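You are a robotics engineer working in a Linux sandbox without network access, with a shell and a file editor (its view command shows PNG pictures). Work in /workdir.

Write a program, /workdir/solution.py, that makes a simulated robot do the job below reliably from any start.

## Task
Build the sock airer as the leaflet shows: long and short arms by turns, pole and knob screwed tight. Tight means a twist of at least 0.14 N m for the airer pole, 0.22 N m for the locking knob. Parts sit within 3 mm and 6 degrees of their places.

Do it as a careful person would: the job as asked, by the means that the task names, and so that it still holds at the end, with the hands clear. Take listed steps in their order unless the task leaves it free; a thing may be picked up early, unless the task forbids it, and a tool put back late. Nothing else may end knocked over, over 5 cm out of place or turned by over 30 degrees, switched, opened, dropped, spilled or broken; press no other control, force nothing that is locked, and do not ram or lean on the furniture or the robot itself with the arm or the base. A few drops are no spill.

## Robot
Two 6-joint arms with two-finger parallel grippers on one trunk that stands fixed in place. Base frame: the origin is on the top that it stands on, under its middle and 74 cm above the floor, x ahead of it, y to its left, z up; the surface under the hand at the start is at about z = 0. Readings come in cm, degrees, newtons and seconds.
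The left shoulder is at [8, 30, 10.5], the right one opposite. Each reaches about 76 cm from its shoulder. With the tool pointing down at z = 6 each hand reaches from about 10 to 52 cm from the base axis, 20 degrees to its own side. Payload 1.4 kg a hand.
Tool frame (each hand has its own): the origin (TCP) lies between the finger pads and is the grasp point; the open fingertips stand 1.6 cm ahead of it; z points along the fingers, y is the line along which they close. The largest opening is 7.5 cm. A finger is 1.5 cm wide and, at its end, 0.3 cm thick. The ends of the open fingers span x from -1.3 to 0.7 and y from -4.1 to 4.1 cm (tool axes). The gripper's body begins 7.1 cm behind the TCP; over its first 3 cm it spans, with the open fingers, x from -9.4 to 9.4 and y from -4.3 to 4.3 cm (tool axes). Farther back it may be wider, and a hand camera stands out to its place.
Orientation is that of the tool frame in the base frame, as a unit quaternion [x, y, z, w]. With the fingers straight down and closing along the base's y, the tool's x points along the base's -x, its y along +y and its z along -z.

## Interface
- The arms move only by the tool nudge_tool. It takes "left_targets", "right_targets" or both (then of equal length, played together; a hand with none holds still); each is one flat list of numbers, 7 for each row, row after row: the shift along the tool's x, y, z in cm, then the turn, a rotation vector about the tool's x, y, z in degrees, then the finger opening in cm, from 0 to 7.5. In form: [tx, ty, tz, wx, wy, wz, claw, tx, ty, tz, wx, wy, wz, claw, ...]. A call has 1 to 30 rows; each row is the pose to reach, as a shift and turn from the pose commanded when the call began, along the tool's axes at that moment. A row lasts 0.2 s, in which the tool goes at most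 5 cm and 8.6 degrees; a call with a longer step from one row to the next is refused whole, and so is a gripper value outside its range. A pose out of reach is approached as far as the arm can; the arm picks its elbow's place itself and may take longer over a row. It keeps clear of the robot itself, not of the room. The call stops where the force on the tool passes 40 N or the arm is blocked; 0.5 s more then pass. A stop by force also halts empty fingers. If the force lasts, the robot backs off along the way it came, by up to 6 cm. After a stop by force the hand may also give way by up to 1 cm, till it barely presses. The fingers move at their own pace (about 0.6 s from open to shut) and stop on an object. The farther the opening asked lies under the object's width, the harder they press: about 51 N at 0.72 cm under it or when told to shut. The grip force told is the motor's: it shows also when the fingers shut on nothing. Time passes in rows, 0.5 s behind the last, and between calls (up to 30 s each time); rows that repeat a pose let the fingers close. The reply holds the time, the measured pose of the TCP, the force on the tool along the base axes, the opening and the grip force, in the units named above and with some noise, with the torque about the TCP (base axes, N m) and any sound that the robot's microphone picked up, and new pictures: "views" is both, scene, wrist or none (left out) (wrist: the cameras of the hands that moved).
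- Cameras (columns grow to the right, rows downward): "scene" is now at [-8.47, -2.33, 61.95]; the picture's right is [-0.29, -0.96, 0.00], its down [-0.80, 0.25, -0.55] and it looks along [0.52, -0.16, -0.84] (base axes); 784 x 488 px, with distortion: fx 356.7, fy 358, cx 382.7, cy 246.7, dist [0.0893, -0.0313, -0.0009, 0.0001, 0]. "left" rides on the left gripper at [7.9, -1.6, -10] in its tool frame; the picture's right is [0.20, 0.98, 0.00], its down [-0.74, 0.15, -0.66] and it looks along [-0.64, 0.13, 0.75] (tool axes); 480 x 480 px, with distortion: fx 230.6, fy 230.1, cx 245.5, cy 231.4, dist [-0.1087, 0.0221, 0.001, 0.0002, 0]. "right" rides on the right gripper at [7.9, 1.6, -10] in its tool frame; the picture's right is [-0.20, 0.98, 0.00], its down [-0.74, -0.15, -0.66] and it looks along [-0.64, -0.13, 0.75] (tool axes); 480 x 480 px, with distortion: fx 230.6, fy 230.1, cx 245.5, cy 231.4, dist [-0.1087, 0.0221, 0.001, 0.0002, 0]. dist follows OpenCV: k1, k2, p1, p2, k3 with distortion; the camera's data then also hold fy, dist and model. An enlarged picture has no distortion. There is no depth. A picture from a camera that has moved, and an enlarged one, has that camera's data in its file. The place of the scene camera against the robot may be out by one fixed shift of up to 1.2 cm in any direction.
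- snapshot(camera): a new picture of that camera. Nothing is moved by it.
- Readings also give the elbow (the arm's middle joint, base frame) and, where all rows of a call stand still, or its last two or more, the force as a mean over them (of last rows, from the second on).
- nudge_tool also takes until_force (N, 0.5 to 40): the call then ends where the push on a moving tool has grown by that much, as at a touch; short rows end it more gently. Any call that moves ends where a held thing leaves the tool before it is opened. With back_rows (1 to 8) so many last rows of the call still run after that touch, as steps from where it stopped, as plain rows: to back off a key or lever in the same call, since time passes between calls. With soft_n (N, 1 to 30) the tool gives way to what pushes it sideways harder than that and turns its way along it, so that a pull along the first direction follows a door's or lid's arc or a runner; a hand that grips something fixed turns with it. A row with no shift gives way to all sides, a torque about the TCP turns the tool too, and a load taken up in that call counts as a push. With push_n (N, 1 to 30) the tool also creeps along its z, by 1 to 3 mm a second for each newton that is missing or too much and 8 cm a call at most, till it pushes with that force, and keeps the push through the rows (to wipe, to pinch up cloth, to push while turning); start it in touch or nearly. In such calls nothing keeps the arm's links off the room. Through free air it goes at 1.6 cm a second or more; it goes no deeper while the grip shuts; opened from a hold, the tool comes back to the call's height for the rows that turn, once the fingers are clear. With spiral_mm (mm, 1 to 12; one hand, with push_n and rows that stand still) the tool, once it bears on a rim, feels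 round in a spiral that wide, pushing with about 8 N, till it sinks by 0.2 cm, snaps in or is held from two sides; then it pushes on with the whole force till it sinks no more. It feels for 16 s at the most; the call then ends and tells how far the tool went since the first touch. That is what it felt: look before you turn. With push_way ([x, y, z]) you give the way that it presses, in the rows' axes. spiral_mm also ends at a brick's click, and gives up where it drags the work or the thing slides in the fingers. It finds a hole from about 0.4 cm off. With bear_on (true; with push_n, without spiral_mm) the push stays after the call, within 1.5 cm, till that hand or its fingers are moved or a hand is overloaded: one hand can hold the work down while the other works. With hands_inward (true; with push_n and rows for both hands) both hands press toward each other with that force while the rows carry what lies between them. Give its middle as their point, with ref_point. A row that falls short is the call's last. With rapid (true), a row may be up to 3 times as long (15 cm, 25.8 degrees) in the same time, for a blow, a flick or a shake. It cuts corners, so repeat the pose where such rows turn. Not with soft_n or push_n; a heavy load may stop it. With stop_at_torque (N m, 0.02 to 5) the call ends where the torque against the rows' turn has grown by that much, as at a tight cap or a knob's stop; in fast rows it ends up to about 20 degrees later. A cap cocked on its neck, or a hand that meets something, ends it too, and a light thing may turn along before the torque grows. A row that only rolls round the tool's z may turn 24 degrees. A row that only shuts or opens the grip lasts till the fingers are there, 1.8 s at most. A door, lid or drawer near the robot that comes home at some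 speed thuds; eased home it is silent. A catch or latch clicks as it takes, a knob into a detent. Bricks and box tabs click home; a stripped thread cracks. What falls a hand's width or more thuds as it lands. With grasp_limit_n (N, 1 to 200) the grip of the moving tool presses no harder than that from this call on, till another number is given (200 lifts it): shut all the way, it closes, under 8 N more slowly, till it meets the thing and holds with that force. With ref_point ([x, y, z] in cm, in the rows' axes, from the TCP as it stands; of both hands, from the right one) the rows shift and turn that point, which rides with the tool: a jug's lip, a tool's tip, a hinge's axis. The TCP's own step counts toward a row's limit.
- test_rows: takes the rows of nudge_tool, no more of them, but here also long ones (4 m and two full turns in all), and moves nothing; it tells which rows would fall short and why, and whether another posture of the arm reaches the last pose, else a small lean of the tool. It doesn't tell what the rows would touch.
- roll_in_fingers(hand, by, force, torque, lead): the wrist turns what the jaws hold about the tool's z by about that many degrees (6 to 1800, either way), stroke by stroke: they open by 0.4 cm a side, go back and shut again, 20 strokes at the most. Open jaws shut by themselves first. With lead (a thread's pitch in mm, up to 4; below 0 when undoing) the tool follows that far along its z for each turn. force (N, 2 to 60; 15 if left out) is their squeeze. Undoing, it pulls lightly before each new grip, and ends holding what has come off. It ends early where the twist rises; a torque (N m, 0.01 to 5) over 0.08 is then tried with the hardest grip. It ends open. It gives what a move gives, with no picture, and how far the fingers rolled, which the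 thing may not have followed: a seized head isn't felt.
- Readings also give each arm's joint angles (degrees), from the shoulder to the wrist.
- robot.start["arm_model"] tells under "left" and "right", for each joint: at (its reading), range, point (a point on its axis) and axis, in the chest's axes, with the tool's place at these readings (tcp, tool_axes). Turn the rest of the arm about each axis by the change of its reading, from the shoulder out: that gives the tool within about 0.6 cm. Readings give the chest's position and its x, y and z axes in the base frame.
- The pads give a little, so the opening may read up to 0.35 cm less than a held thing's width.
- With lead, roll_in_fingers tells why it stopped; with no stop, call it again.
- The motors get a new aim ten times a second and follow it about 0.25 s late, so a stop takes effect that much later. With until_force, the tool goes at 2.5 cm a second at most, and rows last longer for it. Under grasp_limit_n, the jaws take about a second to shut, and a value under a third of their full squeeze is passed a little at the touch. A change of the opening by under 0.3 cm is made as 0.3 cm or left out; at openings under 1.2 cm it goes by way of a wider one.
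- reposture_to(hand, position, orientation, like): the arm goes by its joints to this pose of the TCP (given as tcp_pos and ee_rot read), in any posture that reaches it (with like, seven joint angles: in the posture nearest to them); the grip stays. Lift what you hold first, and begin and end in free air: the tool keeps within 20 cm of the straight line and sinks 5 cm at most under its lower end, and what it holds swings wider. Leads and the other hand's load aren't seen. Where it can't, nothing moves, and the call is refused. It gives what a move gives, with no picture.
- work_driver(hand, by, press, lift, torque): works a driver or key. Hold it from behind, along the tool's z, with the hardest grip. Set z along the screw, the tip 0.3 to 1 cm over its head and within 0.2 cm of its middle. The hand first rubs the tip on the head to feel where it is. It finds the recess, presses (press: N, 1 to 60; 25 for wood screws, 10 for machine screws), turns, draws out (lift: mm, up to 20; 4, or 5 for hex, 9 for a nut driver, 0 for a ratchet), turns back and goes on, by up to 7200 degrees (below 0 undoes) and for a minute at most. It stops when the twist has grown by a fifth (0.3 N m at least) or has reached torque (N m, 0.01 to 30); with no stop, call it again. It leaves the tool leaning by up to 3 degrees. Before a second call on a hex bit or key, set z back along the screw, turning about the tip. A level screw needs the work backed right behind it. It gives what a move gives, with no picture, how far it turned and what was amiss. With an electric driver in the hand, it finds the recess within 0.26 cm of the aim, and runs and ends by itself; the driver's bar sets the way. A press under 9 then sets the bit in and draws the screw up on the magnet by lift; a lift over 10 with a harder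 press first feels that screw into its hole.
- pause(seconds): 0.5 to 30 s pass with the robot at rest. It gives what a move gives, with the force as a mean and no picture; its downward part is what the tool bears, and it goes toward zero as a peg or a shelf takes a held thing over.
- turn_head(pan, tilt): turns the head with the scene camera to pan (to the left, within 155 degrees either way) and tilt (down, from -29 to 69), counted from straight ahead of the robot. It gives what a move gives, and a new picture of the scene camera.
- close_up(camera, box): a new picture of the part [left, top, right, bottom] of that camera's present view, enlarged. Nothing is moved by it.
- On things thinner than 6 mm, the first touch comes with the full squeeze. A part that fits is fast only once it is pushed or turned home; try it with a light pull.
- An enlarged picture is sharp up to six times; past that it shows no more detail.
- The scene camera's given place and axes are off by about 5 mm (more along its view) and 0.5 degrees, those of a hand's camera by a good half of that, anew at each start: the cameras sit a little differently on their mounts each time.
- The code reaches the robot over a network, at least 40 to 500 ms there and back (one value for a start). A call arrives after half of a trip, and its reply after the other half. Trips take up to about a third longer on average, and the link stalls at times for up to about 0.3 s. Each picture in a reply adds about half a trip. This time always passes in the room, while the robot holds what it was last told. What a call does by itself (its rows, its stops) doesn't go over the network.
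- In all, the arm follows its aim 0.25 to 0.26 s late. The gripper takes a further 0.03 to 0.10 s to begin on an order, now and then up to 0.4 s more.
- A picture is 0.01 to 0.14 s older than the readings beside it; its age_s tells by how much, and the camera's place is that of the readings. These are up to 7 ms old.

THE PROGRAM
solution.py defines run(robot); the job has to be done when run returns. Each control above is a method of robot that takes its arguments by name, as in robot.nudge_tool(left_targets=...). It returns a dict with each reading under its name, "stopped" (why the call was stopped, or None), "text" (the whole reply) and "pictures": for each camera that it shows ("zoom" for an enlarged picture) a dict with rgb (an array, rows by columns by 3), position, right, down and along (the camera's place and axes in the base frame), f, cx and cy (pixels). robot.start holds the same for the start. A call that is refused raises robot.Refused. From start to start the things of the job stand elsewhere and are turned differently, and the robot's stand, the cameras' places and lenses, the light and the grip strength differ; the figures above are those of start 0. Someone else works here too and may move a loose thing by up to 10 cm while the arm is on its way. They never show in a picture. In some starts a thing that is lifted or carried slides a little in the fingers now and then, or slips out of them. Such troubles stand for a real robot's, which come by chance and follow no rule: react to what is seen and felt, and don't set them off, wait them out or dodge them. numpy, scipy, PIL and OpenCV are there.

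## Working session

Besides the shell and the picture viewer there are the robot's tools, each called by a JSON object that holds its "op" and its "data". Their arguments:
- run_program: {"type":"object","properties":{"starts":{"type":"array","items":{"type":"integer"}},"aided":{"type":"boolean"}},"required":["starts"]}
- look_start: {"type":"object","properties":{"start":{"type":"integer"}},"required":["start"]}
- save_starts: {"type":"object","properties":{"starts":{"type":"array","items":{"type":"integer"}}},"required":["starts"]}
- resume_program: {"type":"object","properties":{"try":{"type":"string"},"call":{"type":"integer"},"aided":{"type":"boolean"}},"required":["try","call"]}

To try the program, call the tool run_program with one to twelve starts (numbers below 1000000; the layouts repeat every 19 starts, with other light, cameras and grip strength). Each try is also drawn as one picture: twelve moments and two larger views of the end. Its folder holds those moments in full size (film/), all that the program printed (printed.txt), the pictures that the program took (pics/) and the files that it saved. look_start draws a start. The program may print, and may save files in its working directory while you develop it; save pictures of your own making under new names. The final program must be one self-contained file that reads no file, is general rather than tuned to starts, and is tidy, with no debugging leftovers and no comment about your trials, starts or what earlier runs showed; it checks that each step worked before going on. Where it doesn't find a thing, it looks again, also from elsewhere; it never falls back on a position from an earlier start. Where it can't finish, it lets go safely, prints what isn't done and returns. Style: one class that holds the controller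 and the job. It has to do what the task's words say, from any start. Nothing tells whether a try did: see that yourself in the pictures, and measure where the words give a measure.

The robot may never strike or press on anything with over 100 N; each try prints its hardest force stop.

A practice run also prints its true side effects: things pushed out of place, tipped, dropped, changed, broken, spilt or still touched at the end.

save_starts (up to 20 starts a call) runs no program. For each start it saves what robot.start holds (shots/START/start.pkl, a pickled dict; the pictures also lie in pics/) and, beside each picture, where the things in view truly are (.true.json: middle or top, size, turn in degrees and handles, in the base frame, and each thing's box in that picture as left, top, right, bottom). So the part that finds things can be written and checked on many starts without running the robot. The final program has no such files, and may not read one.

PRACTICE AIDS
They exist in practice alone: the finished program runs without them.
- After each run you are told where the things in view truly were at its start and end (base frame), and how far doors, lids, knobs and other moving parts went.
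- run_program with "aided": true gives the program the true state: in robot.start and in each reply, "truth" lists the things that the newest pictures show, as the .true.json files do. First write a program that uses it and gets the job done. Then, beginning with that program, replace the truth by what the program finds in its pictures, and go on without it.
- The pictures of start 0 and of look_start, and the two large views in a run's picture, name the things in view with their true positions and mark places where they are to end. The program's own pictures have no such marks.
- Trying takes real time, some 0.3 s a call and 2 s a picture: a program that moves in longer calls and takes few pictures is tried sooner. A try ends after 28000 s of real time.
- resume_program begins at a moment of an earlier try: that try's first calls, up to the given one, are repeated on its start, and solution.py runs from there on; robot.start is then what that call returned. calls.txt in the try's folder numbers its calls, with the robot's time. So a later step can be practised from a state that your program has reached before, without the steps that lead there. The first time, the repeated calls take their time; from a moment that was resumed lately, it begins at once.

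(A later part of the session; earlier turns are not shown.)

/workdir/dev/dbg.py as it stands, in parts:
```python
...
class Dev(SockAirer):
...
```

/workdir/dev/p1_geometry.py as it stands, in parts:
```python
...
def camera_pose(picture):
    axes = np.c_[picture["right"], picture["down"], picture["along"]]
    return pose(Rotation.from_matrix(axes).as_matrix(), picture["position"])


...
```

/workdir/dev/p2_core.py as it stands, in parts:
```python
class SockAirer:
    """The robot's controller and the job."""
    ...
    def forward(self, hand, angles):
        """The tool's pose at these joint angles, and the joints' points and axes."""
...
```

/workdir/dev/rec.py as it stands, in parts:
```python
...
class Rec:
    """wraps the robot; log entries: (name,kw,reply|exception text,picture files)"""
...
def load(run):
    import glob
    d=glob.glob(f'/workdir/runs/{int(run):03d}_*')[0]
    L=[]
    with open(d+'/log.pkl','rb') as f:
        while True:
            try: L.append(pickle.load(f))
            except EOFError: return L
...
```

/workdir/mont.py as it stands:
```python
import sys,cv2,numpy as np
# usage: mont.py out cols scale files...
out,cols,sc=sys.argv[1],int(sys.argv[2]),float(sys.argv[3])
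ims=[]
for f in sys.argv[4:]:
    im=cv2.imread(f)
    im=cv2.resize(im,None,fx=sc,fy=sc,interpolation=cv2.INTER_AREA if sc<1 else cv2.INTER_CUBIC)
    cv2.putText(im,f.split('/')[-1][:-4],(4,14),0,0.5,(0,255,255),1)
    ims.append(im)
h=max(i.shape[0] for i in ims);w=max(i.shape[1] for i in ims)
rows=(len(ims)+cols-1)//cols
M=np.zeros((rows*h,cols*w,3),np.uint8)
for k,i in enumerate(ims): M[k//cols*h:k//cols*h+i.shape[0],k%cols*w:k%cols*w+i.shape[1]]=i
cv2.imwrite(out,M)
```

{"op": "resume_program", "data": {"try": "runs/009_start2", "call": 112, "aided": true}}

```text
start 2: the program ran to its end; ended at 253 s after 43 calls; force stops 0; side effects: airer pole is still touched; picture: runs/010_start2/film.png
truly, at the start (base frame, cm): airer hub middle [44.3, 13.8, 1.6], turned -62.0 degrees; long airer arm middle [29.4, 17.6, 3.0], turned 0.0 degrees; long airer arm middle [29.4, 13.2, 3.0], turned 0.0 degrees; long airer arm middle [29.4, 8.8, 3.0], turned 0.0 degrees; long airer arm middle [29.4, 4.4, 3.0], turned 0.0 degrees; short airer arm middle [27.6, -40.4, 3.0], turned 0.0 degrees; short airer arm middle [27.6, -44.8, 3.0], turned 0.0 degrees; short airer arm middle [27.6, -49.2, 3.0], turned 0.0 degrees; short airer arm middle [27.6, -53.6, 3.0], turned 0.0 degrees; hub cover middle [39.7, 27.4, 0.7], turned -124.0 degrees; airer pole middle [47.5, -55.5, 10.4], turned -90.0 degrees; locking knob middle [50.9, -43.9, 2.6], turned 172.0 degrees; airer foot middle [33.0, -18.0, 2.3], turned -90.0 degrees
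truly, at the end (base frame, cm): airer hub middle [44.3, 13.8, 1.6], turned -62.0 degrees; long airer arm middle [29.4, 17.6, 3.0], turned 0.0 degrees; long airer arm middle [29.4, 13.2, 3.0], turned 0.0 degrees; long airer arm middle [29.4, 8.8, 3.0], turned 0.0 degrees; long airer arm middle [29.4, 4.4, 3.0], turned 0.0 degrees; short airer arm middle [27.6, -40.4, 3.0], turned 0.0 degrees; short airer arm middle [27.6, -44.8, 3.0], turned 0.0 degrees; short airer arm middle [27.6, -49.2, 3.0], turned 0.0 degrees; short airer arm middle [27.6, -53.6, 3.0], turned 0.0 degrees; hub cover middle [39.7, 27.4, 0.7], turned -124.0 degrees; airer pole middle [32.6, -18.1, 12.8], turned -17.0 degrees; locking knob middle [50.9, -43.9, 2.6], turned 172.0 degrees; airer foot middle [32.6, -18.1, 2.3], turned -96.0 degrees; leaflet middle [62.3, -13.0, 13.3], turned -89.0 degrees
650629730412486
   TRUE airer pole [32.8, -18.1, 12.8] -14.0 0 [3.4, 22.3]
   TRUE airer foot [32.8, -18.1, 2.3] -93.0 0 [0.0, 4.6]
[172] step t=238.3 tcp [ 33.36 -17.86  15.09] F [-1.0, -2.9, 0.0] T [0.03, -0.08, 0.58] o 2.38 g 36.5 
5.720667399246928
   TRUE airer pole [32.7, -18.1, 12.8] -15.0 0 [3.4, 22.3]
   TRUE airer foot [32.7, -18.1, 2.3] -94.0 0 [0.0, 4.6]
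[174] step t=240.0 tcp [ 33.24 -17.9   15.08] F [-1.7, -4.0, 0.5] T [0.12, -0.11, 0.66] o 2.41 g 37.4 
-0.13809097991460817
   TRUE airer pole [32.7, -18.1, 12.8] -16.0 0 [3.4, 22.3]
   TRUE airer foot [32.7, -18.1, 2.3] -95.0 0 [0.0, 4.6]
[176] step t=241.8 tcp [ 33.3  -17.89  15.07] F [-2.0, -2.4, 0.6] T [0.06, -0.08, 0.46] o 2.38 g 37.1 
-6.98245050348309
   TRUE airer pole [32.7, -18.1, 12.8] -16.0 0 [3.4, 22.3]
   TRUE airer foot [32.7, -18.1, 2.3] -95.0 0 [0.0, 4.6]
[178] step t=243.5 tcp [ 33.27 -17.93  15.09] F [-1.1, -4.4, -0.4] T [0.1, -0.03, 0.55] o 2.38 g 36.2 
-12.572789348858228
   TRUE airer pole [32.7, -18.1, 12.8] -16.0 0 [3.4, 22.3]
   TRUE airer foot [32.7, -18.1, 2.3] -95.0 0 [0.0, 4.6]
[180] step t=245.2 tcp [ 33.15 -17.96  15.06] F [-0.3, -3.6, -0.4] T [0.13, 0.11, 0.7] o 2.41 g 36.8 
-17.88433865520659
   TRUE airer pole [32.6, -18.1, 12.8] -16.0 0 [3.4, 22.3]
   TRUE airer foot [32.6, -18.1, 2.3] -95.0 0 [0.0, 4.6]
[182] step t=247.4 tcp [ 33.13 -18.    15.05] F [-0.4, -1.9, 0.1] T [0.18, -0.04, 0.44] o 2.38 g 32.4 
-25.384833231240748
   TRUE airer pole [32.6, -18.1, 12.8] -17.0 0 [3.4, 22.3]
   TRUE airer foot [32.6, -18.1, 2.3] -96.0 0 [0.0, 4.6]
[184] step t=249.2 tcp [ 33.21 -18.05  15.06] F [0.0, -3.1, -2.6] T [0.06, -0.01, 0.57] o 2.38 g 32.8 
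-30.93177493291511
   TRUE airer pole [32.6, -18.1, 12.8] -17.0 0 [3.4, 22.3]
   TRUE airer foot [32.6, -18.1, 2.3] -96.0 0 [0.0, 4.6]
[186] step t=250.9 tcp [ 33.18 -18.03  15.06] F [-2.2, -5.7, -3.3] T [0.07, 0.04, 0.46] o 2.41 g 32.7 
-36.54827541242797
   TRUE airer pole [32.6, -18.1, 12.8] -17.0 0 [3.4, 22.3]
   TRUE airer foot [32.6, -18.1, 2.3] -96.0 0 [0.0, 4.6]
[188] step t=252.5 tcp [ 33.13 -18.11  15.06] F [-1.3, -4.5, -4.0] T [0.11, 0.0, 0.36] o 2.38 g 32.6 
-44.03482774916474
   TRUE airer pole [32.6, -18.1, 12.8] -17.0 0 [3.4, 22.3]
   TRUE airer foot [32.6, -18.1, 2.3] -96.0 0 [0.0, 4.6]
[190] fit right x5.0 foot:0.75 pole:0.63 sur 3.9
   pole@foot [-0.    0.    3.84] [-0.  0. -0.] sd [0.005 0.004 0.013] [0.09 0.07 0.  ]
   foot@None [ 33.25 -17.94  -0.  ] [-0. -0.  0.] sd [0.278 0.27  0.01 ] [0.05 0.05 0.  ]
```

```bash
cd /workdir; sed -n '/^\[148\]/,$p' runs/010_start2/printed.txt | cut -c1-200 | head -90; wc -l runs/010_start2/calls.txt; ls runs/010_start2/ov
```

```text
[148] fit right x5.0 foot:0.81 pole:0.69 sur 1.8
   pole@foot [-0.    0.    3.84] [-0.  0.  0.] sd [0.005 0.005 0.014] [0.09 0.08 0.  ]
   foot@None [ 33.25 -17.94  -0.  ] [-0. -0.  0.] sd [0.278 0.27  0.01 ] [0.05 0.05 0.  ]
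[156] back t=223.4 tcp [ 33.23 -18.    15.13] F [3.6, 0.6, 1.4] T [-0.01, -0.01, -0.02] o 3.6 g 0.0 
[157] shut t=224.8 tcp [ 33.21 -17.96  15.06] F [-5.1, -0.7, 0.5] T [0.04, -0.31, -0.08] o 2.38 g 36.4 
[158] step t=226.1 tcp [ 33.15 -17.86  15.07] F [5.6, -1.8, 1.2] T [0.07, 0.39, 0.45] o 2.38 g 36.7 
46.11327161049985
   TRUE airer pole [32.9, -18.0, 12.8] -12.0 0 [3.4, 22.3]
   TRUE airer foot [32.9, -18.0, 2.3] -90.0 0 [0.0, 4.6]
[160] step t=227.8 tcp [ 33.21 -17.87  15.08] F [4.6, -0.3, -1.0] T [0.08, 0.04, 0.5] o 2.41 g 36.8 
41.26005868958191
   TRUE airer pole [32.9, -18.0, 12.8] -12.0 0 [3.4, 22.3]
   TRUE airer foot [32.9, -18.0, 2.3] -90.0 0 [0.0, 4.6]
[162] step t=229.6 tcp [ 33.24 -17.75  15.06] F [6.4, -0.9, 1.7] T [0.03, 0.29, 0.54] o 2.41 g 37.5 
35.110408049917126
   TRUE airer pole [32.9, -18.0, 12.8] -12.0 0 [3.4, 22.3]
   TRUE airer foot [32.9, -18.0, 2.3] -91.0 0 [0.0, 4.6]
[164] step t=231.4 tcp [ 33.36 -17.73  15.08] F [2.3, -0.5, 1.4] T [0.04, 0.08, 0.47] o 2.38 g 36.8 
29.031652417459515
   TRUE airer pole [32.9, -18.0, 12.8] -12.0 0 [3.4, 22.3]
   TRUE airer foot [32.9, -18.0, 2.3] -91.0 0 [0.0, 4.6]
[166] step t=233.2 tcp [ 33.37 -17.77  15.07] F [4.9, -1.3, 0.0] T [0.04, 0.09, 0.59] o 2.38 g 37.2 
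23.460324778083436
   TRUE airer pole [32.9, -18.0, 12.8] -12.0 0 [3.4, 22.3]
   TRUE airer foot [32.9, -18.0, 2.3] -91.0 0 [0.0, 4.6]
[168] step t=234.8 tcp [ 33.24 -17.84  15.1 ] F [5.1, -2.1, 0.1] T [0.13, 0.25, 0.52] o 2.41 g 37.3 
17.073217185211735
   TRUE airer pole [32.8, -18.1, 12.8] -14.0 0 [3.4, 22.3]
   TRUE airer foot [32.8, -18.1, 2.3] -93.0 0 [0.0, 4.6]
[170] step t=236.6 tcp [ 33.33 -17.77  15.09] F [3.0, -0.3, 0.0] T [0.13, 0.13, 0.51] o 2.38 g 36.6 
10.650629730412486
   TRUE airer pole [32.8, -18.1, 12.8] -14.0 0 [3.4, 22.3]
   TRUE airer foot [32.8, -18.1, 2.3] -93.0 0 [0.0, 4.6]
[172] step t=238.3 tcp [ 33.36 -17.86  15.09] F [-1.0, -2.9, 0.0] T [0.03, -0.08, 0.58] o 2.38 g 36.5 
5.720667399246928
   TRUE airer pole [32.7, -18.1, 12.8] -15.0 0 [3.4, 22.3]
   TRUE airer foot [32.7, -18.1, 2.3] -94.0 0 [0.0, 4.6]
[174] step t=240.0 tcp [ 33.24 -17.9   15.08] F [-1.7, -4.0, 0.5] T [0.12, -0.11, 0.66] o 2.41 g 37.4 
-0.13809097991460817
   TRUE airer pole [32.7, -18.1, 12.8] -16.0 0 [3.4, 22.3]
   TRUE airer foot [32.7, -18.1, 2.3] -95.0 0 [0.0, 4.6]
[176] step t=241.8 tcp [ 33.3  -17.89  15.07] F [-2.0, -2.4, 0.6] T [0.06, -0.08, 0.46] o 2.38 g 37.1 
-6.98245050348309
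   TRUE airer pole [32.7, -18.1, 12.8] -16.0 0 [3.4, 22.3]
   TRUE airer foot [32.7, -18.1, 2.3] -95.0 0 [0.0, 4.6]
[178] step t=243.5 tcp [ 33.27 -17.93  15.09] F [-1.1, -4.4, -0.4] T [0.1, -0.03, 0.55] o 2.38 g 36.2 
-12.572789348858228
   TRUE airer pole [32.7, -18.1, 12.8] -16.0 0 [3.4, 22.3]
   TRUE airer foot [32.7, -18.1, 2.3] -95.0 0 [0.0, 4.6]
[180] step t=245.2 tcp [ 33.15 -17.96  15.06] F [-0.3, -3.6, -0.4] T [0.13, 0.11, 0.7] o 2.41 g 36.8 
-17.88433865520659
   TRUE airer pole [32.6, -18.1, 12.8] -16.0 0 [3.4, 22.3]
   TRUE airer foot [32.6, -18.1, 2.3] -95.0 0 [0.0, 4.6]
[182] step t=247.4 tcp [ 33.13 -18.    15.05] F [-0.4, -1.9, 0.1] T [0.18, -0.04, 0.44] o 2.38 g 32.4 
-25.384833231240748
   TRUE airer pole [32.6, -18.1, 12.8] -17.0 0 [3.4, 22.3]
   TRUE airer foot [32.6, -18.1, 2.3] -96.0 0 [0.0, 4.6]
[184] step t=249.2 tcp [ 33.21 -18.05  15.06] F [0.0, -3.1, -2.6] T [0.06, -0.01, 0.57] o 2.38 g 32.8 
-30.93177493291511
   TRUE airer pole [32.6, -18.1, 12.8] -17.0 0 [3.4, 22.3]
   TRUE airer foot [32.6, -18.1, 2.3] -96.0 0 [0.0, 4.6]
[186] step t=250.9 tcp [ 33.18 -18.03  15.06] F [-2.2, -5.7, -3.3] T [0.07, 0.04, 0.46] o 2.41 g 32.7 
-36.54827541242797
   TRUE airer pole [32.6, -18.1, 12.8] -17.0 0 [3.4, 22.3]
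   TRUE airer foot [32.6, -18.1, 2.3] -96.0 0 [0.0, 4.6]
[188] step t=252.5 tcp [ 33.13 -18.11  15.06] F [-1.3, -4.5, -4.0] T [0.11, 0.0, 0.36] o 2.38 g 32.6 
-44.03482774916474
   TRUE airer pole [32.6, -18.1, 12.8] -17.0 0 [3.4, 22.3]
   TRUE airer foot [32.6, -18.1, 2.3] -96.0 0 [0.0, 4.6]
[190] fit right x5.0 foot:0.75 pole:0.63 sur 3.9
   pole@foot [-0.    0.    3.84] [-0.  0. -0.] sd [0.005 0.004 0.013] [0.09 0.07 0.  ]
   foot@None [ 33.25 -17.94  -0.  ] [-0. -0.  0.] sd [0.278 0.27  0.01 ] [0.05 0.05 0.  ]
155 runs/010_start2/calls.txt
0148.jpg
0190.jpg
```

```bash
cd /workdir; python3 mont.py pics/m.png 2 1 runs/010_start2/ov/0148.jpg runs/010_start2/img/0190_zoom.png; grep -i -n "sound\|crack\|click" runs/010_start2/printed.txt | head
```

```text
(no output)
```

View /workdir/pics/m.png

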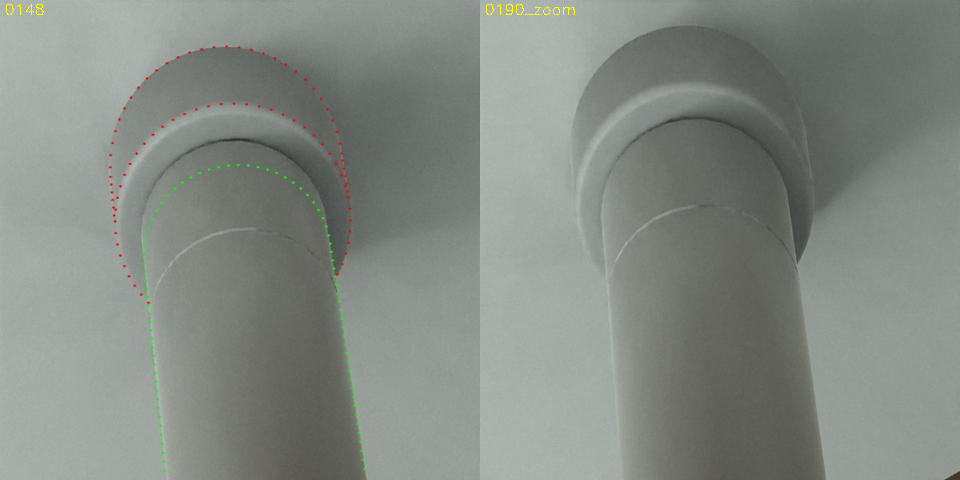

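```bash
cd /workdir
cat > /tmp/a.py <<'EOF'
import sys,pickle; sys.path.insert(0,'/workdir/dev')
from dbg import *
st=pickle.load(open('/workdir/shots/0/start.pkl','rb'))
class R: start=st
s=SockAirer(R)
print(st['arm_model']['right'])
for q in ([0,0,90,90,90,0],[0,20,80,50,90,0]):
    t,p,a=s.forward('right',np.array(q,float)); print(t.round(2)); print(np.c_[p,a].round(2))
print(st.keys())
import json,glob
for k in range(19):
    T=json.load(open(glob.glob(f'/workdir/shots/{k}/pics/*scene.true.json')[0]))
    if k==0: print(T)
EOF
python3 /tmp/a.py; ls runs/010_start2/film
```

```text
{'at': [-45.96, 4.12, 0.0, 99.06, 76.69, 90.46, -45.61], 'range': [[-148.0, 173.0], [-88.0, 118.0], [0.0, 0.0], [2.0, 175.0], [-88.0, 88.0], [2.0, 178.0], [-118.0, 118.0]], 'point': [[6.0, -30.0, -4.09], [7.39, -31.44, 0.0], [7.39, -31.44, 0.0], [8.71, -32.8, 26.34], [26.24, -50.93, 26.59], [29.0, -53.79, 19.2], [26.24, -50.97, 15.66]], 'axis': [[0.0, 0.0, 1.0], [0.7189, 0.6951, 0.0], [0.0, 0.0, 0.0], [0.7189, 0.6951, 0.0], [0.7189, 0.6951, 0.0], [-0.6951, 0.7189, -0.0023], [-0.0042, -0.0073, -1.0]], 'slides': [False, False, False, False, False, False, False], 'tcp': [21.78, -51.04, 2.58], 'tool_axes': [[-1.0, 0.0063, 0.0041], [0.0062, 1.0, -0.0073], [-0.0042, -0.0073, -1.0]]}
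[[ -1.     0.     0.    28.1 ]
 [  0.     1.    -0.   -29.98]
 [ -0.    -0.    -1.    18.89]
 [  0.     0.     0.     1.  ]]
[[  6.   -29.98   6.43   0.     0.     1.  ]
 [  8.   -29.98  10.52   0.     1.     0.  ]
 [  8.   -29.98  36.93   0.     1.     0.  ]
 [ 32.5  -29.98  42.92   0.     1.    -0.  ]
 [ 36.45 -29.98  35.52  -1.     0.    -0.  ]
 [ 32.5  -29.98  31.99   0.    -0.    -1.  ]]
[[ -0.87   0.     0.5   50.4 ]
 [  0.     1.    -0.   -29.98]
 [ -0.5   -0.    -0.87  13.97]
 [  0.     0.     0.     1.  ]]
[[  6.   -29.98   6.43   0.     0.     1.  ]
 [  8.   -29.98  10.52   0.     1.     0.  ]
 [ 17.03 -29.98  35.34   0.     1.     0.  ]
 [ 42.2  -29.98  36.98   0.     1.    -0.  ]
 [ 49.32 -29.98  32.56  -0.87   0.    -0.5 ]
 [ 47.67 -29.98  27.52   0.5   -0.    -0.87]]
dict_keys(['stopped', 'text', 'time_s', 'left_tcp_pos', 'left_ee_rot', 'left_contact_force', 'left_wrist_torque', 'left_opening', 'left_grip_force', 'left_joint angles', 'left_elbow', 'right_tcp_pos', 'right_ee_rot', 'right_contact_force', 'right_wrist_torque', 'right_opening', 'right_grip_force', 'right_joint angles', 'right_elbow', 'chest position', 'chest axes', 'head pan, tilt', 'pictures', 'arm_model'])
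{'time_s': 0.0, 'things': [{'name': 'airer hub', 'centre': [59.9, 8.7, 1.6], 'size': [5.7, 5.7, 3.2], 'yaw': 8.0, 'tilt': 0, 'foot_top_z': [0.0, 3.2], 'box': [240, 151, 270, 178]}, {'name': 'long airer arm', 'centre': [29.4, 17.6, 3.0], 'size': [14.2, 0.9, 3.8], 'yaw': 0.0, 'tilt': 0, 'foot_top_z': [1.1, 4.9], 'box': [212, 245, 230, 322]}, {'name': 'long airer arm', 'centre': [29.4, 13.2, 3.0], 'size': [14.2, 0.9, 3.8], 'yaw': 0.0, 'tilt': 0, 'foot_top_z': [1.1, 4.9], 'box': [237, 240, 255, 315]}, {'name': 'long airer arm', 'centre': [29.4, 8.8, 3.0], 'size': [14.2, 0.9, 3.8], 'yaw': 0.0, 'tilt': 0, 'foot_top_z': [1.1, 4.9], 'box': [260, 235, 280, 309]}, {'name': 'long airer arm', 'centre': [29.4, 4.4, 3.0], 'size': [14.2, 0.9, 3.8], 'yaw': 0.0, 'tilt': 0, 'foot_top_z': [1.1, 4.9], 'box': [284, 229, 303, 301]}, {'name': 'short airer arm', 'centre': [27.6, -40.4, 3.0], 'size': [10.8, 0.9, 3.8], 'yaw': 0.0, 'tilt': 0, 'foot_top_z': [1.1, 4.9], 'box': [494, 193, 524, 244]}, {'name': 'short airer arm', 'centre': [27.6, -44.8, 3.0], 'size': [10.8, 0.9, 3.8], 'yaw': 0.0, 'tilt': 0, 'foot_top_z': [1.1, 4.9], 'box': [512, 188, 544, 239]}, {'name': 'short airer arm', 'centre': [27.6, -49.2, 3.0], 'size': [10.8, 0.9, 3.8], 'yaw': 0.0, 'tilt': 0, 'foot_top_z': [1.1, 4.9], 'box': [531, 184, 563, 234]}, {'name': 'short airer arm', 'centre': [27.6, -53.6, 3.0], 'size': [10.8, 0.9, 3.8], 'yaw': 0.0, 'tilt': 0, 'foot_top_z': [1.1, 4.9], 'box': [549, 180, 571, 212]}, {'name': 'hub cover', 'centre': [42.6, -1.2, 0.7], 'size': [5.8, 5.5, 1.3], 'yaw': -16.0, 'tilt': 0, 'foot_top_z': [0.0, 1.3], 'box': [298, 204, 325, 226]}, {'name': 'airer pole', 'centre': [47.5, -55.5, 10.4], 'size': [2.5, 2.5, 18.8], 'yaw': -90.0, 'tilt': 0, 'foot_top_z': [1.0, 19.9], 'box': [518, 73, 557, 152]}, {'name':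 'locking knob', 'centre': [38.8, -34.1, 1.6], 'size': [3.4, 3.4, 3.1], 'yaw': -72.0, 'tilt': 0, 'foot_top_z': [0.0, 3.1], 'box': [449, 182, 465, 199]}, {'name': 'airer foot', 'centre': [33.0, -18.0, 2.3], 'size': [17.0, 17.0, 4.6], 'yaw': -90.0, 'tilt': 0, 'foot_top_z': [0.0, 4.6], 'box': [358, 198, 438, 266]}]}
00_68s.png
01_88s.png
02_104s.png
03_132s.png
04_164s.png
05_197s.png
06_226s.png
07_232s.png
08_237s.png
09_244s.png
10_249s.png
11_253s.png
```

View /workdir/runs/010_start2/film.png

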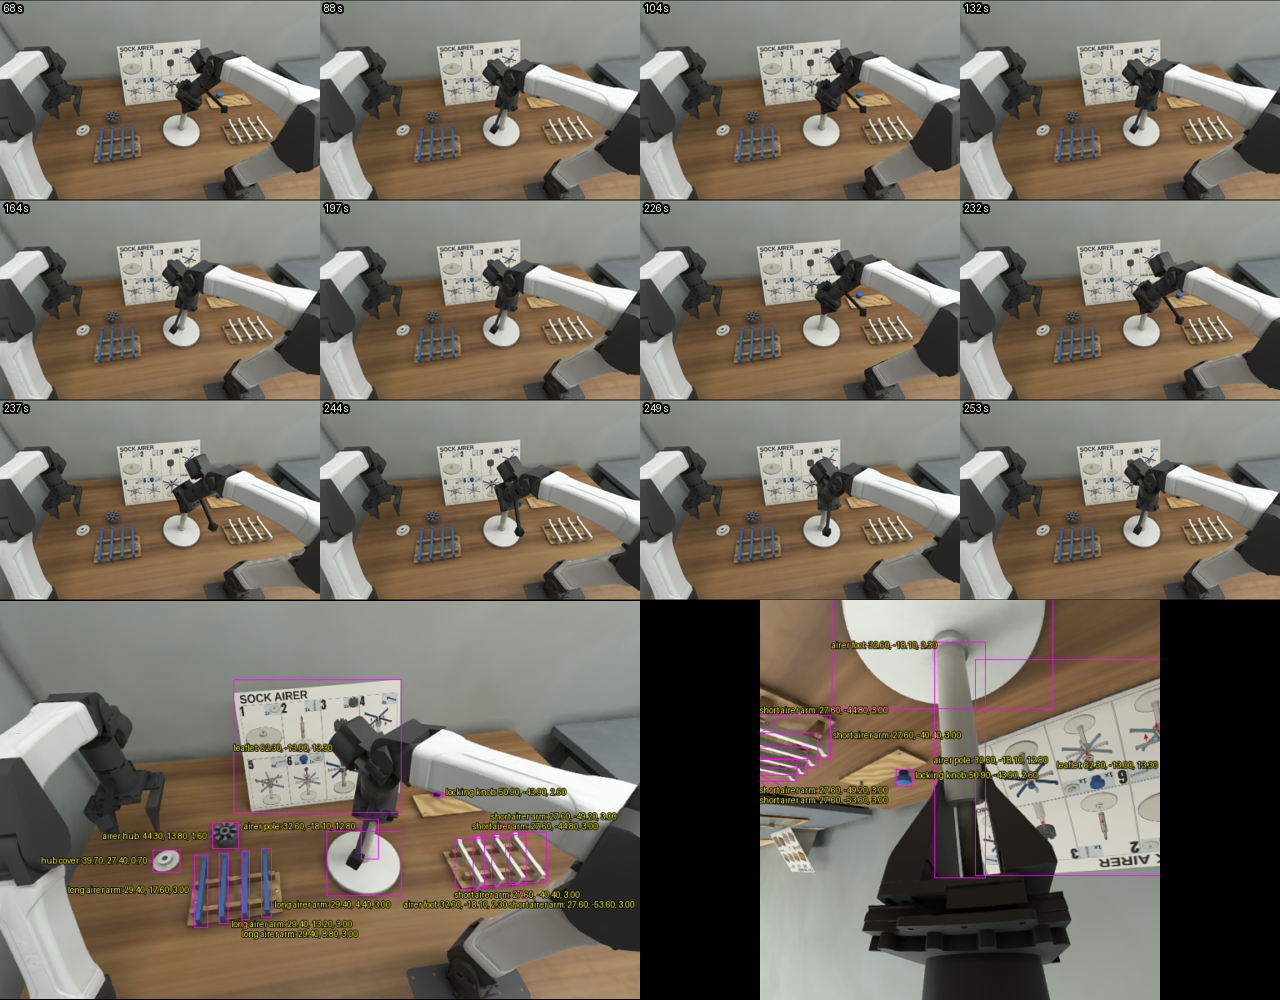

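```bash
cd /workdir; cp solution.py dev/s010.py; cat > solution.py <<'EOF'
import sys; sys.path.insert(0,'/workdir/dev')
from dbg import *
def run(robot):
    s=Dev(Rec(robot))
    print(s.now['left_tcp_pos'],s.now['right_tcp_pos'],s.now['head pan, tilt'],s.lenses['scene']['position'])
    for pan,tilt in ((70,55),(-70,55)):
        r=s.robot.turn_head(pan=pan,tilt=tilt); print(r['pictures']['scene']['position'])
EOF
cat > /tmp/a.py <<'EOF'
import pickle
for k in range(19):
    st=pickle.load(open(f'/workdir/shots/{k}/start.pkl','rb'))
    print(k,st['left_tcp_pos'],st['right_tcp_pos'],st['head pan, tilt'],st['pictures']['scene']['position'],st['pictures']['scene']['f'])
EOF
python3 /tmp/a.py
```

```text
0 [39.77, 29.76, 13.21] [21.77, -51.04, 13.08] [-17.1, 56.7] [-8.47 -2.33 61.95] 356.7
1 [39.89, 29.75, 12.99] [23.69, -49.58, 13.1] [-9.6, 59.0] [-8.52 -1.26 61.65] 302.5
2 [39.89, 29.74, 11.95] [25.06, -48.5, 13.17] [-7.8, 46.3] [-6.99 -1.24 63.5 ] 385.4
3 [39.85, 29.72, 13.48] [21.79, -50.99, 12.94] [-13.5, 60.5] [-8.83 -1.71 61.44] 320.3
4 [39.92, 29.71, 11.94] [24.26, -49.04, 13.1] [-20.4, 56.8] [-8.62 -2.74 61.94] 361.9
5 [39.95, 29.71, 11.74] [39.99, -29.81, 13.08] [-25.9, 61.6] [-9.5  -3.16 61.3 ] 397.1
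6 [39.67, 29.73, 13.22] [22.59, -50.39, 13.13] [-16.7, 52.2] [-7.92 -2.43 62.59] 360.8
7 [39.88, 29.72, 13.19] [21.79, -51.09, 13.11] [-7.2, 53.7] [-7.8  -1.05 62.38] 294.0
8 [39.76, 29.71, 13.17] [15.88, -54.0, 13.12] [-22.0, 51.7] [-8.11 -3.18 62.66] 293.3
9 [39.86, 29.71, 13.25] [39.81, -29.76, 13.1] [-34.5, 56.5] [-9.49 -4.48 61.98] 331.8
10 [39.64, 29.7, 13.18] [21.96, -50.76, 13.13] [-9.6, 53.2] [-7.78 -1.39 62.45] 339.0
11 [39.91, 29.73, 13.17] [22.84, -50.24, 13.13] [-23.2, 62.6] [-9.5  -2.79 61.18] 329.7
12 [39.61, 29.72, 13.22] [39.81, -29.74, 13.12] [-16.9, 57.1] [-8.5  -2.28 61.9 ] 359.7
13 [39.88, 29.73, 13.17] [22.68, -50.39, 13.14] [-21.5, 49.9] [-7.89 -3.19 62.93] 320.6
14 [39.85, 29.74, 13.22] [24.1, -49.25, 13.15] [-10.6, 56.6] [-8.23 -1.44 61.97] 356.8
15 [39.87, 29.74, 12.21] [39.93, -29.76, 13.08] [-25.8, 61.6] [-9.5  -3.14 61.3 ] 375.6
16 [39.76, 29.72, 13.27] [39.72, -29.81, 13.18] [-18.7, 51.4] [-7.91 -2.74 62.72] 304.0
17 [39.87, 29.76, 13.17] [39.82, -29.78, 13.1] [-26.9, 61.4] [-9.53 -3.28 61.34] 359.2
18 [39.88, 29.74, 13.2] [23.48, -49.71, 13.15] [-11.9, 55.0] [-8.08 -1.67 62.18] 380.9
```

{"op": "run_program", "data": {"starts": [0,5,8,11,13,15], "aided": true}}

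```text
start 0: the program ran to its end; ended at 5 s after 2 calls; force stops 0; side effects: none; picture: runs/011_start0/film.png
truly, at the start (base frame, cm): airer hub middle [59.9, 8.7, 1.6], turned 8.0 degrees; long airer arm middle [29.4, 17.6, 3.0], turned 0.0 degrees; long airer arm middle [29.4, 13.2, 3.0], turned 0.0 degrees; long airer arm middle [29.4, 8.8, 3.0], turned 0.0 degrees; long airer arm middle [29.4, 4.4, 3.0], turned 0.0 degrees; short airer arm middle [27.6, -40.4, 3.0], turned 0.0 degrees; short airer arm middle [27.6, -44.8, 3.0], turned 0.0 degrees; short airer arm middle [27.6, -49.2, 3.0], turned 0.0 degrees; short airer arm middle [27.6, -53.6, 3.0], turned 0.0 degrees; hub cover middle [42.6, -1.2, 0.7], turned -16.0 degrees; airer pole middle [47.5, -55.5, 10.4], turned -90.0 degrees; locking knob middle [38.8, -34.1, 1.6], turned -72.0 degrees; airer foot middle [33.0, -18.0, 2.3], turned -90.0 degrees
truly, at the end (base frame, cm): airer hub middle [59.9, 8.7, 1.6], turned 8.0 degrees; long airer arm middle [29.4, 17.6, 3.0], turned 0.0 degrees; long airer arm middle [29.4, 13.2, 3.0], turned 0.0 degrees; long airer arm middle [29.4, 8.8, 3.0], turned 0.0 degrees; long airer arm middle [29.4, 4.4, 3.0], turned 0.0 degrees; short airer arm middle [27.6, -40.4, 3.0], turned 0.0 degrees; short airer arm middle [27.6, -44.8, 3.0], turned 0.0 degrees; short airer arm middle [27.6, -49.2, 3.0], turned 0.0 degrees; short airer arm middle [27.6, -53.6, 3.0], turned 0.0 degrees; hub cover middle [42.6, -1.2, 0.7], turned -16.0 degrees; airer pole middle [47.5, -55.5, 10.4], turned -90.0 degrees; locking knob middle [38.8, -34.1, 1.6], turned -72.0 degrees; airer foot middle [33.0, -18.0, 2.3], turned -90.0 degrees
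[39.77, 29.76, 13.21] [21.77, -51.04, 13.08] [-17.1, 56.7] [-8.47 -2.33 61.95]
[-13.22   7.59  62.18]
[-13.25  -7.61  62.18]

start 5: the program ran to its end; ended at 5 s after 2 calls; force stops 0; side effects: none; picture: runs/011_start5/film.png
truly, at the start (base frame, cm): airer hub middle [33.7, -6.6, 1.6], turned -26.0 degrees; long airer arm middle [24.4, 12.6, 3.0], turned 0.0 degrees; long airer arm middle [24.4, 8.2, 3.0], turned 0.0 degrees; long airer arm middle [24.4, 3.8, 3.0], turned 0.0 degrees; long airer arm middle [24.4, -0.6, 3.0], turned 0.0 degrees; short airer arm middle [22.6, -45.4, 3.0], turned 0.0 degrees; short airer arm middle [22.6, -49.8, 3.0], turned 0.0 degrees; short airer arm middle [22.6, -54.2, 3.0], turned 0.0 degrees; short airer arm middle [22.6, -58.6, 3.0], turned 0.0 degrees; hub cover middle [8.7, -10.7, 0.7], turned -91.0 degrees; airer pole middle [42.5, -60.5, 10.4], turned -90.0 degrees; locking knob middle [33.1, -43.2, 1.6], turned 92.0 degrees; leaflet middle [53.4, -18.0, 13.3], turned -92.0 degrees; airer foot middle [28.0, -23.0, 2.3], turned -90.0 degrees
truly, at the end (base frame, cm): airer hub middle [33.7, -6.6, 1.6], turned -26.0 degrees; long airer arm middle [24.4, 3.8, 3.0], turned 0.0 degrees; long airer arm middle [24.4, -0.6, 3.0], turned 0.0 degrees; short airer arm middle [22.6, -45.4, 3.0], turned 0.0 degrees; short airer arm middle [22.6, -49.8, 3.0], turned 0.0 degrees; short airer arm middle [22.6, -54.2, 3.0], turned 0.0 degrees; short airer arm middle [22.6, -58.6, 3.0], turned 0.0 degrees; hub cover middle [8.7, -10.7, 0.7], turned -91.0 degrees; airer pole middle [42.5, -60.5, 10.4], turned -90.0 degrees; locking knob middle [33.1, -43.2, 1.6], turned 92.0 degrees; leaflet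 middle [53.4, -18.0, 13.3], turned -92.0 degrees; airer foot middle [28.0, -23.0, 2.3], turned -90.0 degrees
[39.95, 29.71, 11.74] [39.99, -29.81, 13.08] [-25.9, 61.6] [-9.5  -3.16 61.3 ]
[-13.23   7.61  62.18]
[-13.22  -7.61  62.19]

start 8: the program ran to its end; ended at 5 s after 2 calls; force stops 0; side effects: none; picture: runs/011_start8/film.png
truly, at the start (base frame, cm): airer hub middle [47.9, -21.8, 1.6], turned -177.0 degrees; long airer arm middle [29.4, 7.6, 3.0], turned 0.0 degrees; long airer arm middle [29.4, 3.2, 3.0], turned 0.0 degrees; long airer arm middle [29.4, -1.2, 3.0], turned 0.0 degrees; long airer arm middle [29.4, -5.6, 3.0], turned 0.0 degrees; short airer arm middle [27.6, -50.4, 3.0], turned 0.0 degrees; short airer arm middle [27.6, -54.8, 3.0], turned 0.0 degrees; short airer arm middle [27.6, -59.2, 3.0], turned 0.0 degrees; short airer arm middle [27.6, -63.6, 3.0], turned 0.0 degrees; hub cover middle [50.0, 2.4, 0.7], turned 124.0 degrees; airer pole middle [47.5, -65.5, 10.4], turned -90.0 degrees; locking knob middle [50.8, -60.4, 2.6], turned -82.0 degrees; airer foot middle [33.0, -28.0, 2.3], turned -90.0 degrees
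truly, at the end (base frame, cm): airer hub middle [47.9, -21.8, 1.6], turned -177.0 degrees; long airer arm middle [29.4, 7.6, 3.0], turned 0.0 degrees; long airer arm middle [29.4, 3.2, 3.0], turned 0.0 degrees; long airer arm middle [29.4, -1.2, 3.0], turned 0.0 degrees; long airer arm middle [29.4, -5.6, 3.0], turned 0.0 degrees; short airer arm middle [27.6, -50.4, 3.0], turned 0.0 degrees; short airer arm middle [27.6, -54.8, 3.0], turned 0.0 degrees; short airer arm middle [27.6, -59.2, 3.0], turned 0.0 degrees; short airer arm middle [27.6, -63.6, 3.0], turned 0.0 degrees; hub cover middle [50.0, 2.4, 0.7], turned 124.0 degrees; airer pole middle [47.5, -65.5, 10.4], turned -90.0 degrees; locking knob middle [50.8, -60.4, 2.6], turned -82.0 degrees; airer foot middle [33.0, -28.0, 2.3], turned -90.0 degrees
[39.76, 29.71, 13.17] [15.88, -54.0, 13.12] [-22.0, 51.7] [-8.11 -3.18 62.66]
[-13.22   7.6   62.17]
[-13.24  -7.61  62.17]

start 11: the program ran to its end; ended at 5 s after 2 calls; force stops 0; side effects: none; picture: runs/011_start11/film.png
truly, at the start (base frame, cm): airer hub middle [54.6, 17.5, 1.6], turned -70.0 degrees; long airer arm middle [29.4, 17.6, 3.0], turned 0.0 degrees; long airer arm middle [29.4, 13.2, 3.0], turned 0.0 degrees; long airer arm middle [29.4, 8.8, 3.0], turned 0.0 degrees; long airer arm middle [29.4, 4.4, 3.0], turned 0.0 degrees; short airer arm middle [27.6, -40.4, 3.0], turned 0.0 degrees; short airer arm middle [27.6, -44.8, 3.0], turned 0.0 degrees; short airer arm middle [27.6, -49.2, 3.0], turned 0.0 degrees; short airer arm middle [27.6, -53.6, 3.0], turned 0.0 degrees; hub cover middle [43.3, 1.8, 0.7], turned 48.0 degrees; airer pole middle [47.5, -55.5, 10.4], turned -90.0 degrees; locking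 knob middle [45.4, -42.3, 2.6], turned 139.0 degrees; airer foot middle [33.0, -18.0, 2.3], turned -90.0 degrees
truly, at the end (base frame, cm): airer hub middle [54.6, 17.5, 1.6], turned -70.0 degrees; long airer arm middle [29.4, 17.6, 3.0], turned 0.0 degrees; long airer arm middle [29.4, 13.2, 3.0], turned 0.0 degrees; long airer arm middle [29.4, 8.8, 3.0], turned 0.0 degrees; long airer arm middle [29.4, 4.4, 3.0], turned 0.0 degrees; short airer arm middle [27.6, -40.4, 3.0], turned 0.0 degrees; short airer arm middle [27.6, -44.8, 3.0], turned 0.0 degrees; short airer arm middle [27.6, -49.2, 3.0], turned 0.0 degrees; short airer arm middle [27.6, -53.6, 3.0], turned 0.0 degrees; hub cover middle [43.3, 1.8, 0.7], turned 48.0 degrees; airer pole middle [47.5, -55.5, 10.4], turned -90.0 degrees; locking knob middle [45.4, -42.3, 2.6], turned 139.0 degrees; airer foot middle [33.0, -18.0, 2.3], turned -90.0 degrees
[39.91, 29.73, 13.17] [22.84, -50.24, 13.13] [-23.2, 62.6] [-9.5  -2.79 61.18]
[-13.21   7.6   62.19]
[-13.24  -7.61  62.19]

start 13: the program ran to its end; ended at 5 s after 2 calls; force stops 0; side effects: none; picture: runs/011_start13/film.png
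truly, at the start (base frame, cm): airer hub middle [23.0, 27.2, 1.6], turned 173.0 degrees; long airer arm middle [29.4, 17.6, 3.0], turned 0.0 degrees; long airer arm middle [29.4, 13.2, 3.0], turned 0.0 degrees; long airer arm middle [29.4, 8.8, 3.0], turned 0.0 degrees; long airer arm middle [29.4, 4.4, 3.0], turned 0.0 degrees; short airer arm middle [27.6, -40.4, 3.0], turned 0.0 degrees; short airer arm middle [27.6, -44.8, 3.0], turned 0.0 degrees; short airer arm middle [27.6, -49.2, 3.0], turned 0.0 degrees; short airer arm middle [27.6, -53.6, 3.0], turned 0.0 degrees; hub cover middle [41.8, -3.2, 0.7], turned -14.0 degrees; airer pole middle [47.5, -55.5, 10.4], turned -90.0 degrees; locking knob middle [34.0, -43.5, 1.5], turned 55.0 degrees; airer foot middle [33.0, -18.0, 2.3], turned -90.0 degrees
truly, at the end (base frame, cm): long airer arm middle [29.4, 17.6, 3.0], turned 0.0 degrees; long airer arm middle [29.4, 13.2, 3.0], turned 0.0 degrees; long airer arm middle [29.4, 8.8, 3.0], turned 0.0 degrees; long airer arm middle [29.4, 4.4, 3.0], turned 0.0 degrees; short airer arm middle [27.6, -40.4, 3.0], turned 0.0 degrees; short airer arm middle [27.6, -44.8, 3.0], turned 0.0 degrees; short airer arm middle [27.6, -49.2, 3.0], turned 0.0 degrees; short airer arm middle [27.6, -53.6, 3.0], turned 0.0 degrees; hub cover middle [41.8, -3.2, 0.7], turned -14.0 degrees; airer pole middle [47.5, -55.5, 10.4], turned -90.0 degrees; locking knob middle [34.0, -43.5, 1.5], turned 55.0 degrees; airer foot middle [33.0, -18.0, 2.3], turned -90.0 degrees
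[39.88, 29.73, 13.17] [22.68, -50.39, 13.14] [-21.5, 49.9] [-7.89 -3.19 62.93]
[-13.23   7.61  62.18]
[-13.22  -7.62  62.19]

start 15: the program ran to its end; ended at 6 s after 2 calls; force stops 0; side effects: none; picture: runs/011_start15/film.png
truly, at the start (base frame, cm): airer hub middle [32.6, 19.8, 1.6], turned -153.0 degrees; long airer arm middle [24.4, 12.6, 3.0], turned 0.0 degrees; long airer arm middle [24.4, 8.2, 3.0], turned 0.0 degrees; long airer arm middle [24.4, 3.8, 3.0], turned 0.0 degrees; long airer arm middle [24.4, -0.6, 3.0], turned 0.0 degrees; short airer arm middle [22.6, -45.4, 3.0], turned 0.0 degrees; short airer arm middle [22.6, -49.8, 3.0], turned 0.0 degrees; short airer arm middle [22.6, -54.2, 3.0], turned 0.0 degrees; short airer arm middle [22.6, -58.6, 3.0], turned 0.0 degrees; hub cover middle [33.5, -9.0, 0.7], turned -15.0 degrees; airer pole middle [42.5, -60.5, 10.4], turned -90.0 degrees; locking knob middle [35.4, -39.0, 1.6], turned 8.0 degrees; airer foot middle [28.0, -23.0, 2.3], turned -90.0 degrees; leaflet middle [58.2, -17.0, 13.3], turned -88.0 degrees
truly, at the end (base frame, cm): airer hub middle [32.6, 19.8, 1.6], turned -153.0 degrees; long airer arm middle [24.4, 12.6, 3.0], turned 0.0 degrees; long airer arm middle [24.4, 3.8, 3.0], turned 0.0 degrees; long airer arm middle [24.4, -0.6, 3.0], turned 0.0 degrees; short airer arm middle [22.6, -45.4, 3.0], turned 0.0 degrees; short airer arm middle [22.6, -49.8, 3.0], turned 0.0 degrees; short airer arm middle [22.6, -54.2, 3.0], turned 0.0 degrees; short airer arm middle [22.6, -58.6, 3.0], turned 0.0 degrees; hub cover middle [33.5, -9.0, 0.7], turned -15.0 degrees; airer pole middle [42.5, -60.5, 10.4], turned -90.0 degrees; locking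 knob middle [35.4, -39.0, 1.6], turned 8.0 degrees; airer foot middle [28.0, -23.0, 2.3], turned -90.0 degrees; leaflet middle [58.2, -17.0, 13.3], turned -88.0 degrees
[39.87, 29.74, 12.21] [39.93, -29.76, 13.08] [-25.8, 61.6] [-9.5  -3.14 61.3 ]
[-13.23   7.62  62.19]
[-13.23  -7.62  62.19]
```

```bash
cd /workdir; python3 mont.py pics/m.png 4 0.5 runs/011_start{0,5,8,11,13,15}/img/000{1,2}_scene.png
```

```text
(no output)
```

View /workdir/pics/m.png

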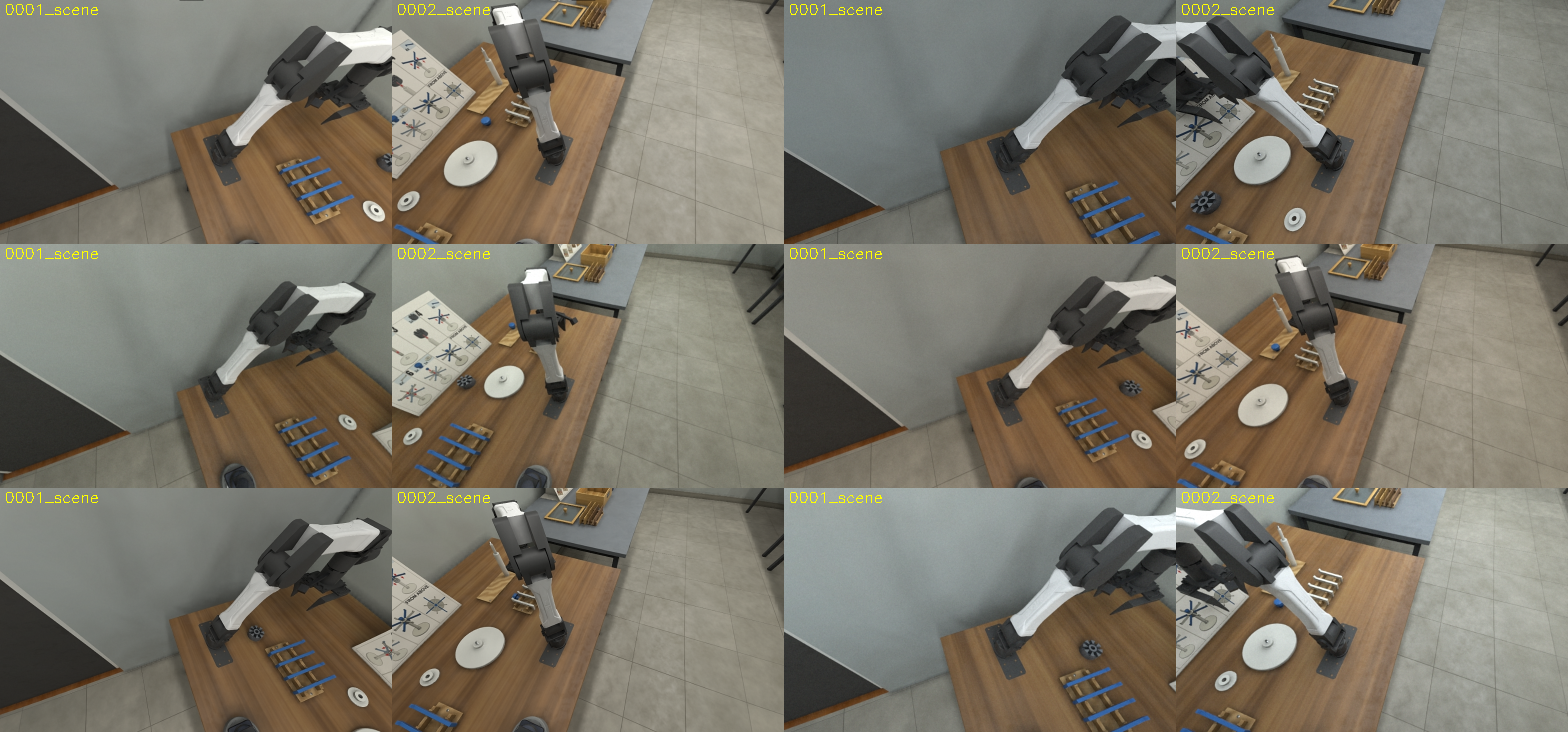

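```bash
cd /workdir; cat > /tmp/a.py <<'EOF'
import sys,pickle; sys.path.insert(0,'/workdir/dev')
from dbg import *
import rec,glob
def load(d):
    L=[]
    with open(d+'/log.pkl','rb') as f:
        while True:
            try: L.append(pickle.load(f))
            except EOFError: return L
def back(p,uv,z):
    K=np.array([[p['f'],0,p['cx']],[0,p['fy'],p['cy']],[0,0,1]])
    xy=cv2.undistortPoints(np.array([uv],float),K,np.array(p['dist']))[0,0]
    T=camera_pose(p); d=T[:3,:3]@np.r_[xy,1]; return (T[:3,3]+d*(z-T[2,3])/d[2]).round(1)
L=load('runs/011_start0'); a=L[1][2]['pictures']['scene']; b=L[2][2]['pictures']['scene']; c=L[0][2]['pictures']['scene']
print('table left-near',back(a,(342,266),0),'wall floor',back(a,(236,376),-74),back(a,(120,430),-74),back(a,(340,335),-74))
print('right near',back(b,(460,155),0),'right far',back(b,(170,55),0))
print('far',back(c,(545,68),0),back(c,(150,140),0),back(c,(100,148),0))
L=load('runs/011_start5'); a=L[1][2]['pictures']['scene']; b=L[2][2]['pictures']['scene']; c=L[0][2]['pictures']['scene']
print('table left-near',back(a,(314,304),0),'wall floor',back(a,(200,412),-74))
print('right near',back(b,(494,134),0))
L=load('runs/011_start8'); a=L[1][2]['pictures']['scene']; b=L[2][2]['pictures']['scene']; c=L[0][2]['pictures']['scene']
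print('table left-near',back(a,(356,296),0),'wall floor',back(a,(258,378),-74))
print('right near',back(b,(454,158),0))
EOF
python3 /tmp/a.py; python3 mont.py pics/m.png 2 1 runs/011_start{0,13}/img/000{1,2}_scene.png
```

```text
table left-near [-7.8 46.7  0. ] wall floor [-50.6  61.3 -74. ] [-87.7  57.4 -74. ] [-11.   62.8 -74. ]
right near [ -7.4 -82.    0. ] right far [ 90.3 -94.9   0. ]
far [ 76.2 -78.5  -0. ] [77.4 31.4  0. ] [77.4 42.3  0. ]
table left-near [-13.7  41.2   0. ] wall floor [-57.1  56.9 -74. ]
right near [-11.8 -87.6   0. ]
table left-near [-8.9 37.5  0. ] wall floor [-53.3  51.6 -74. ]
right near [ -8.2 -88.9  -0. ]
```

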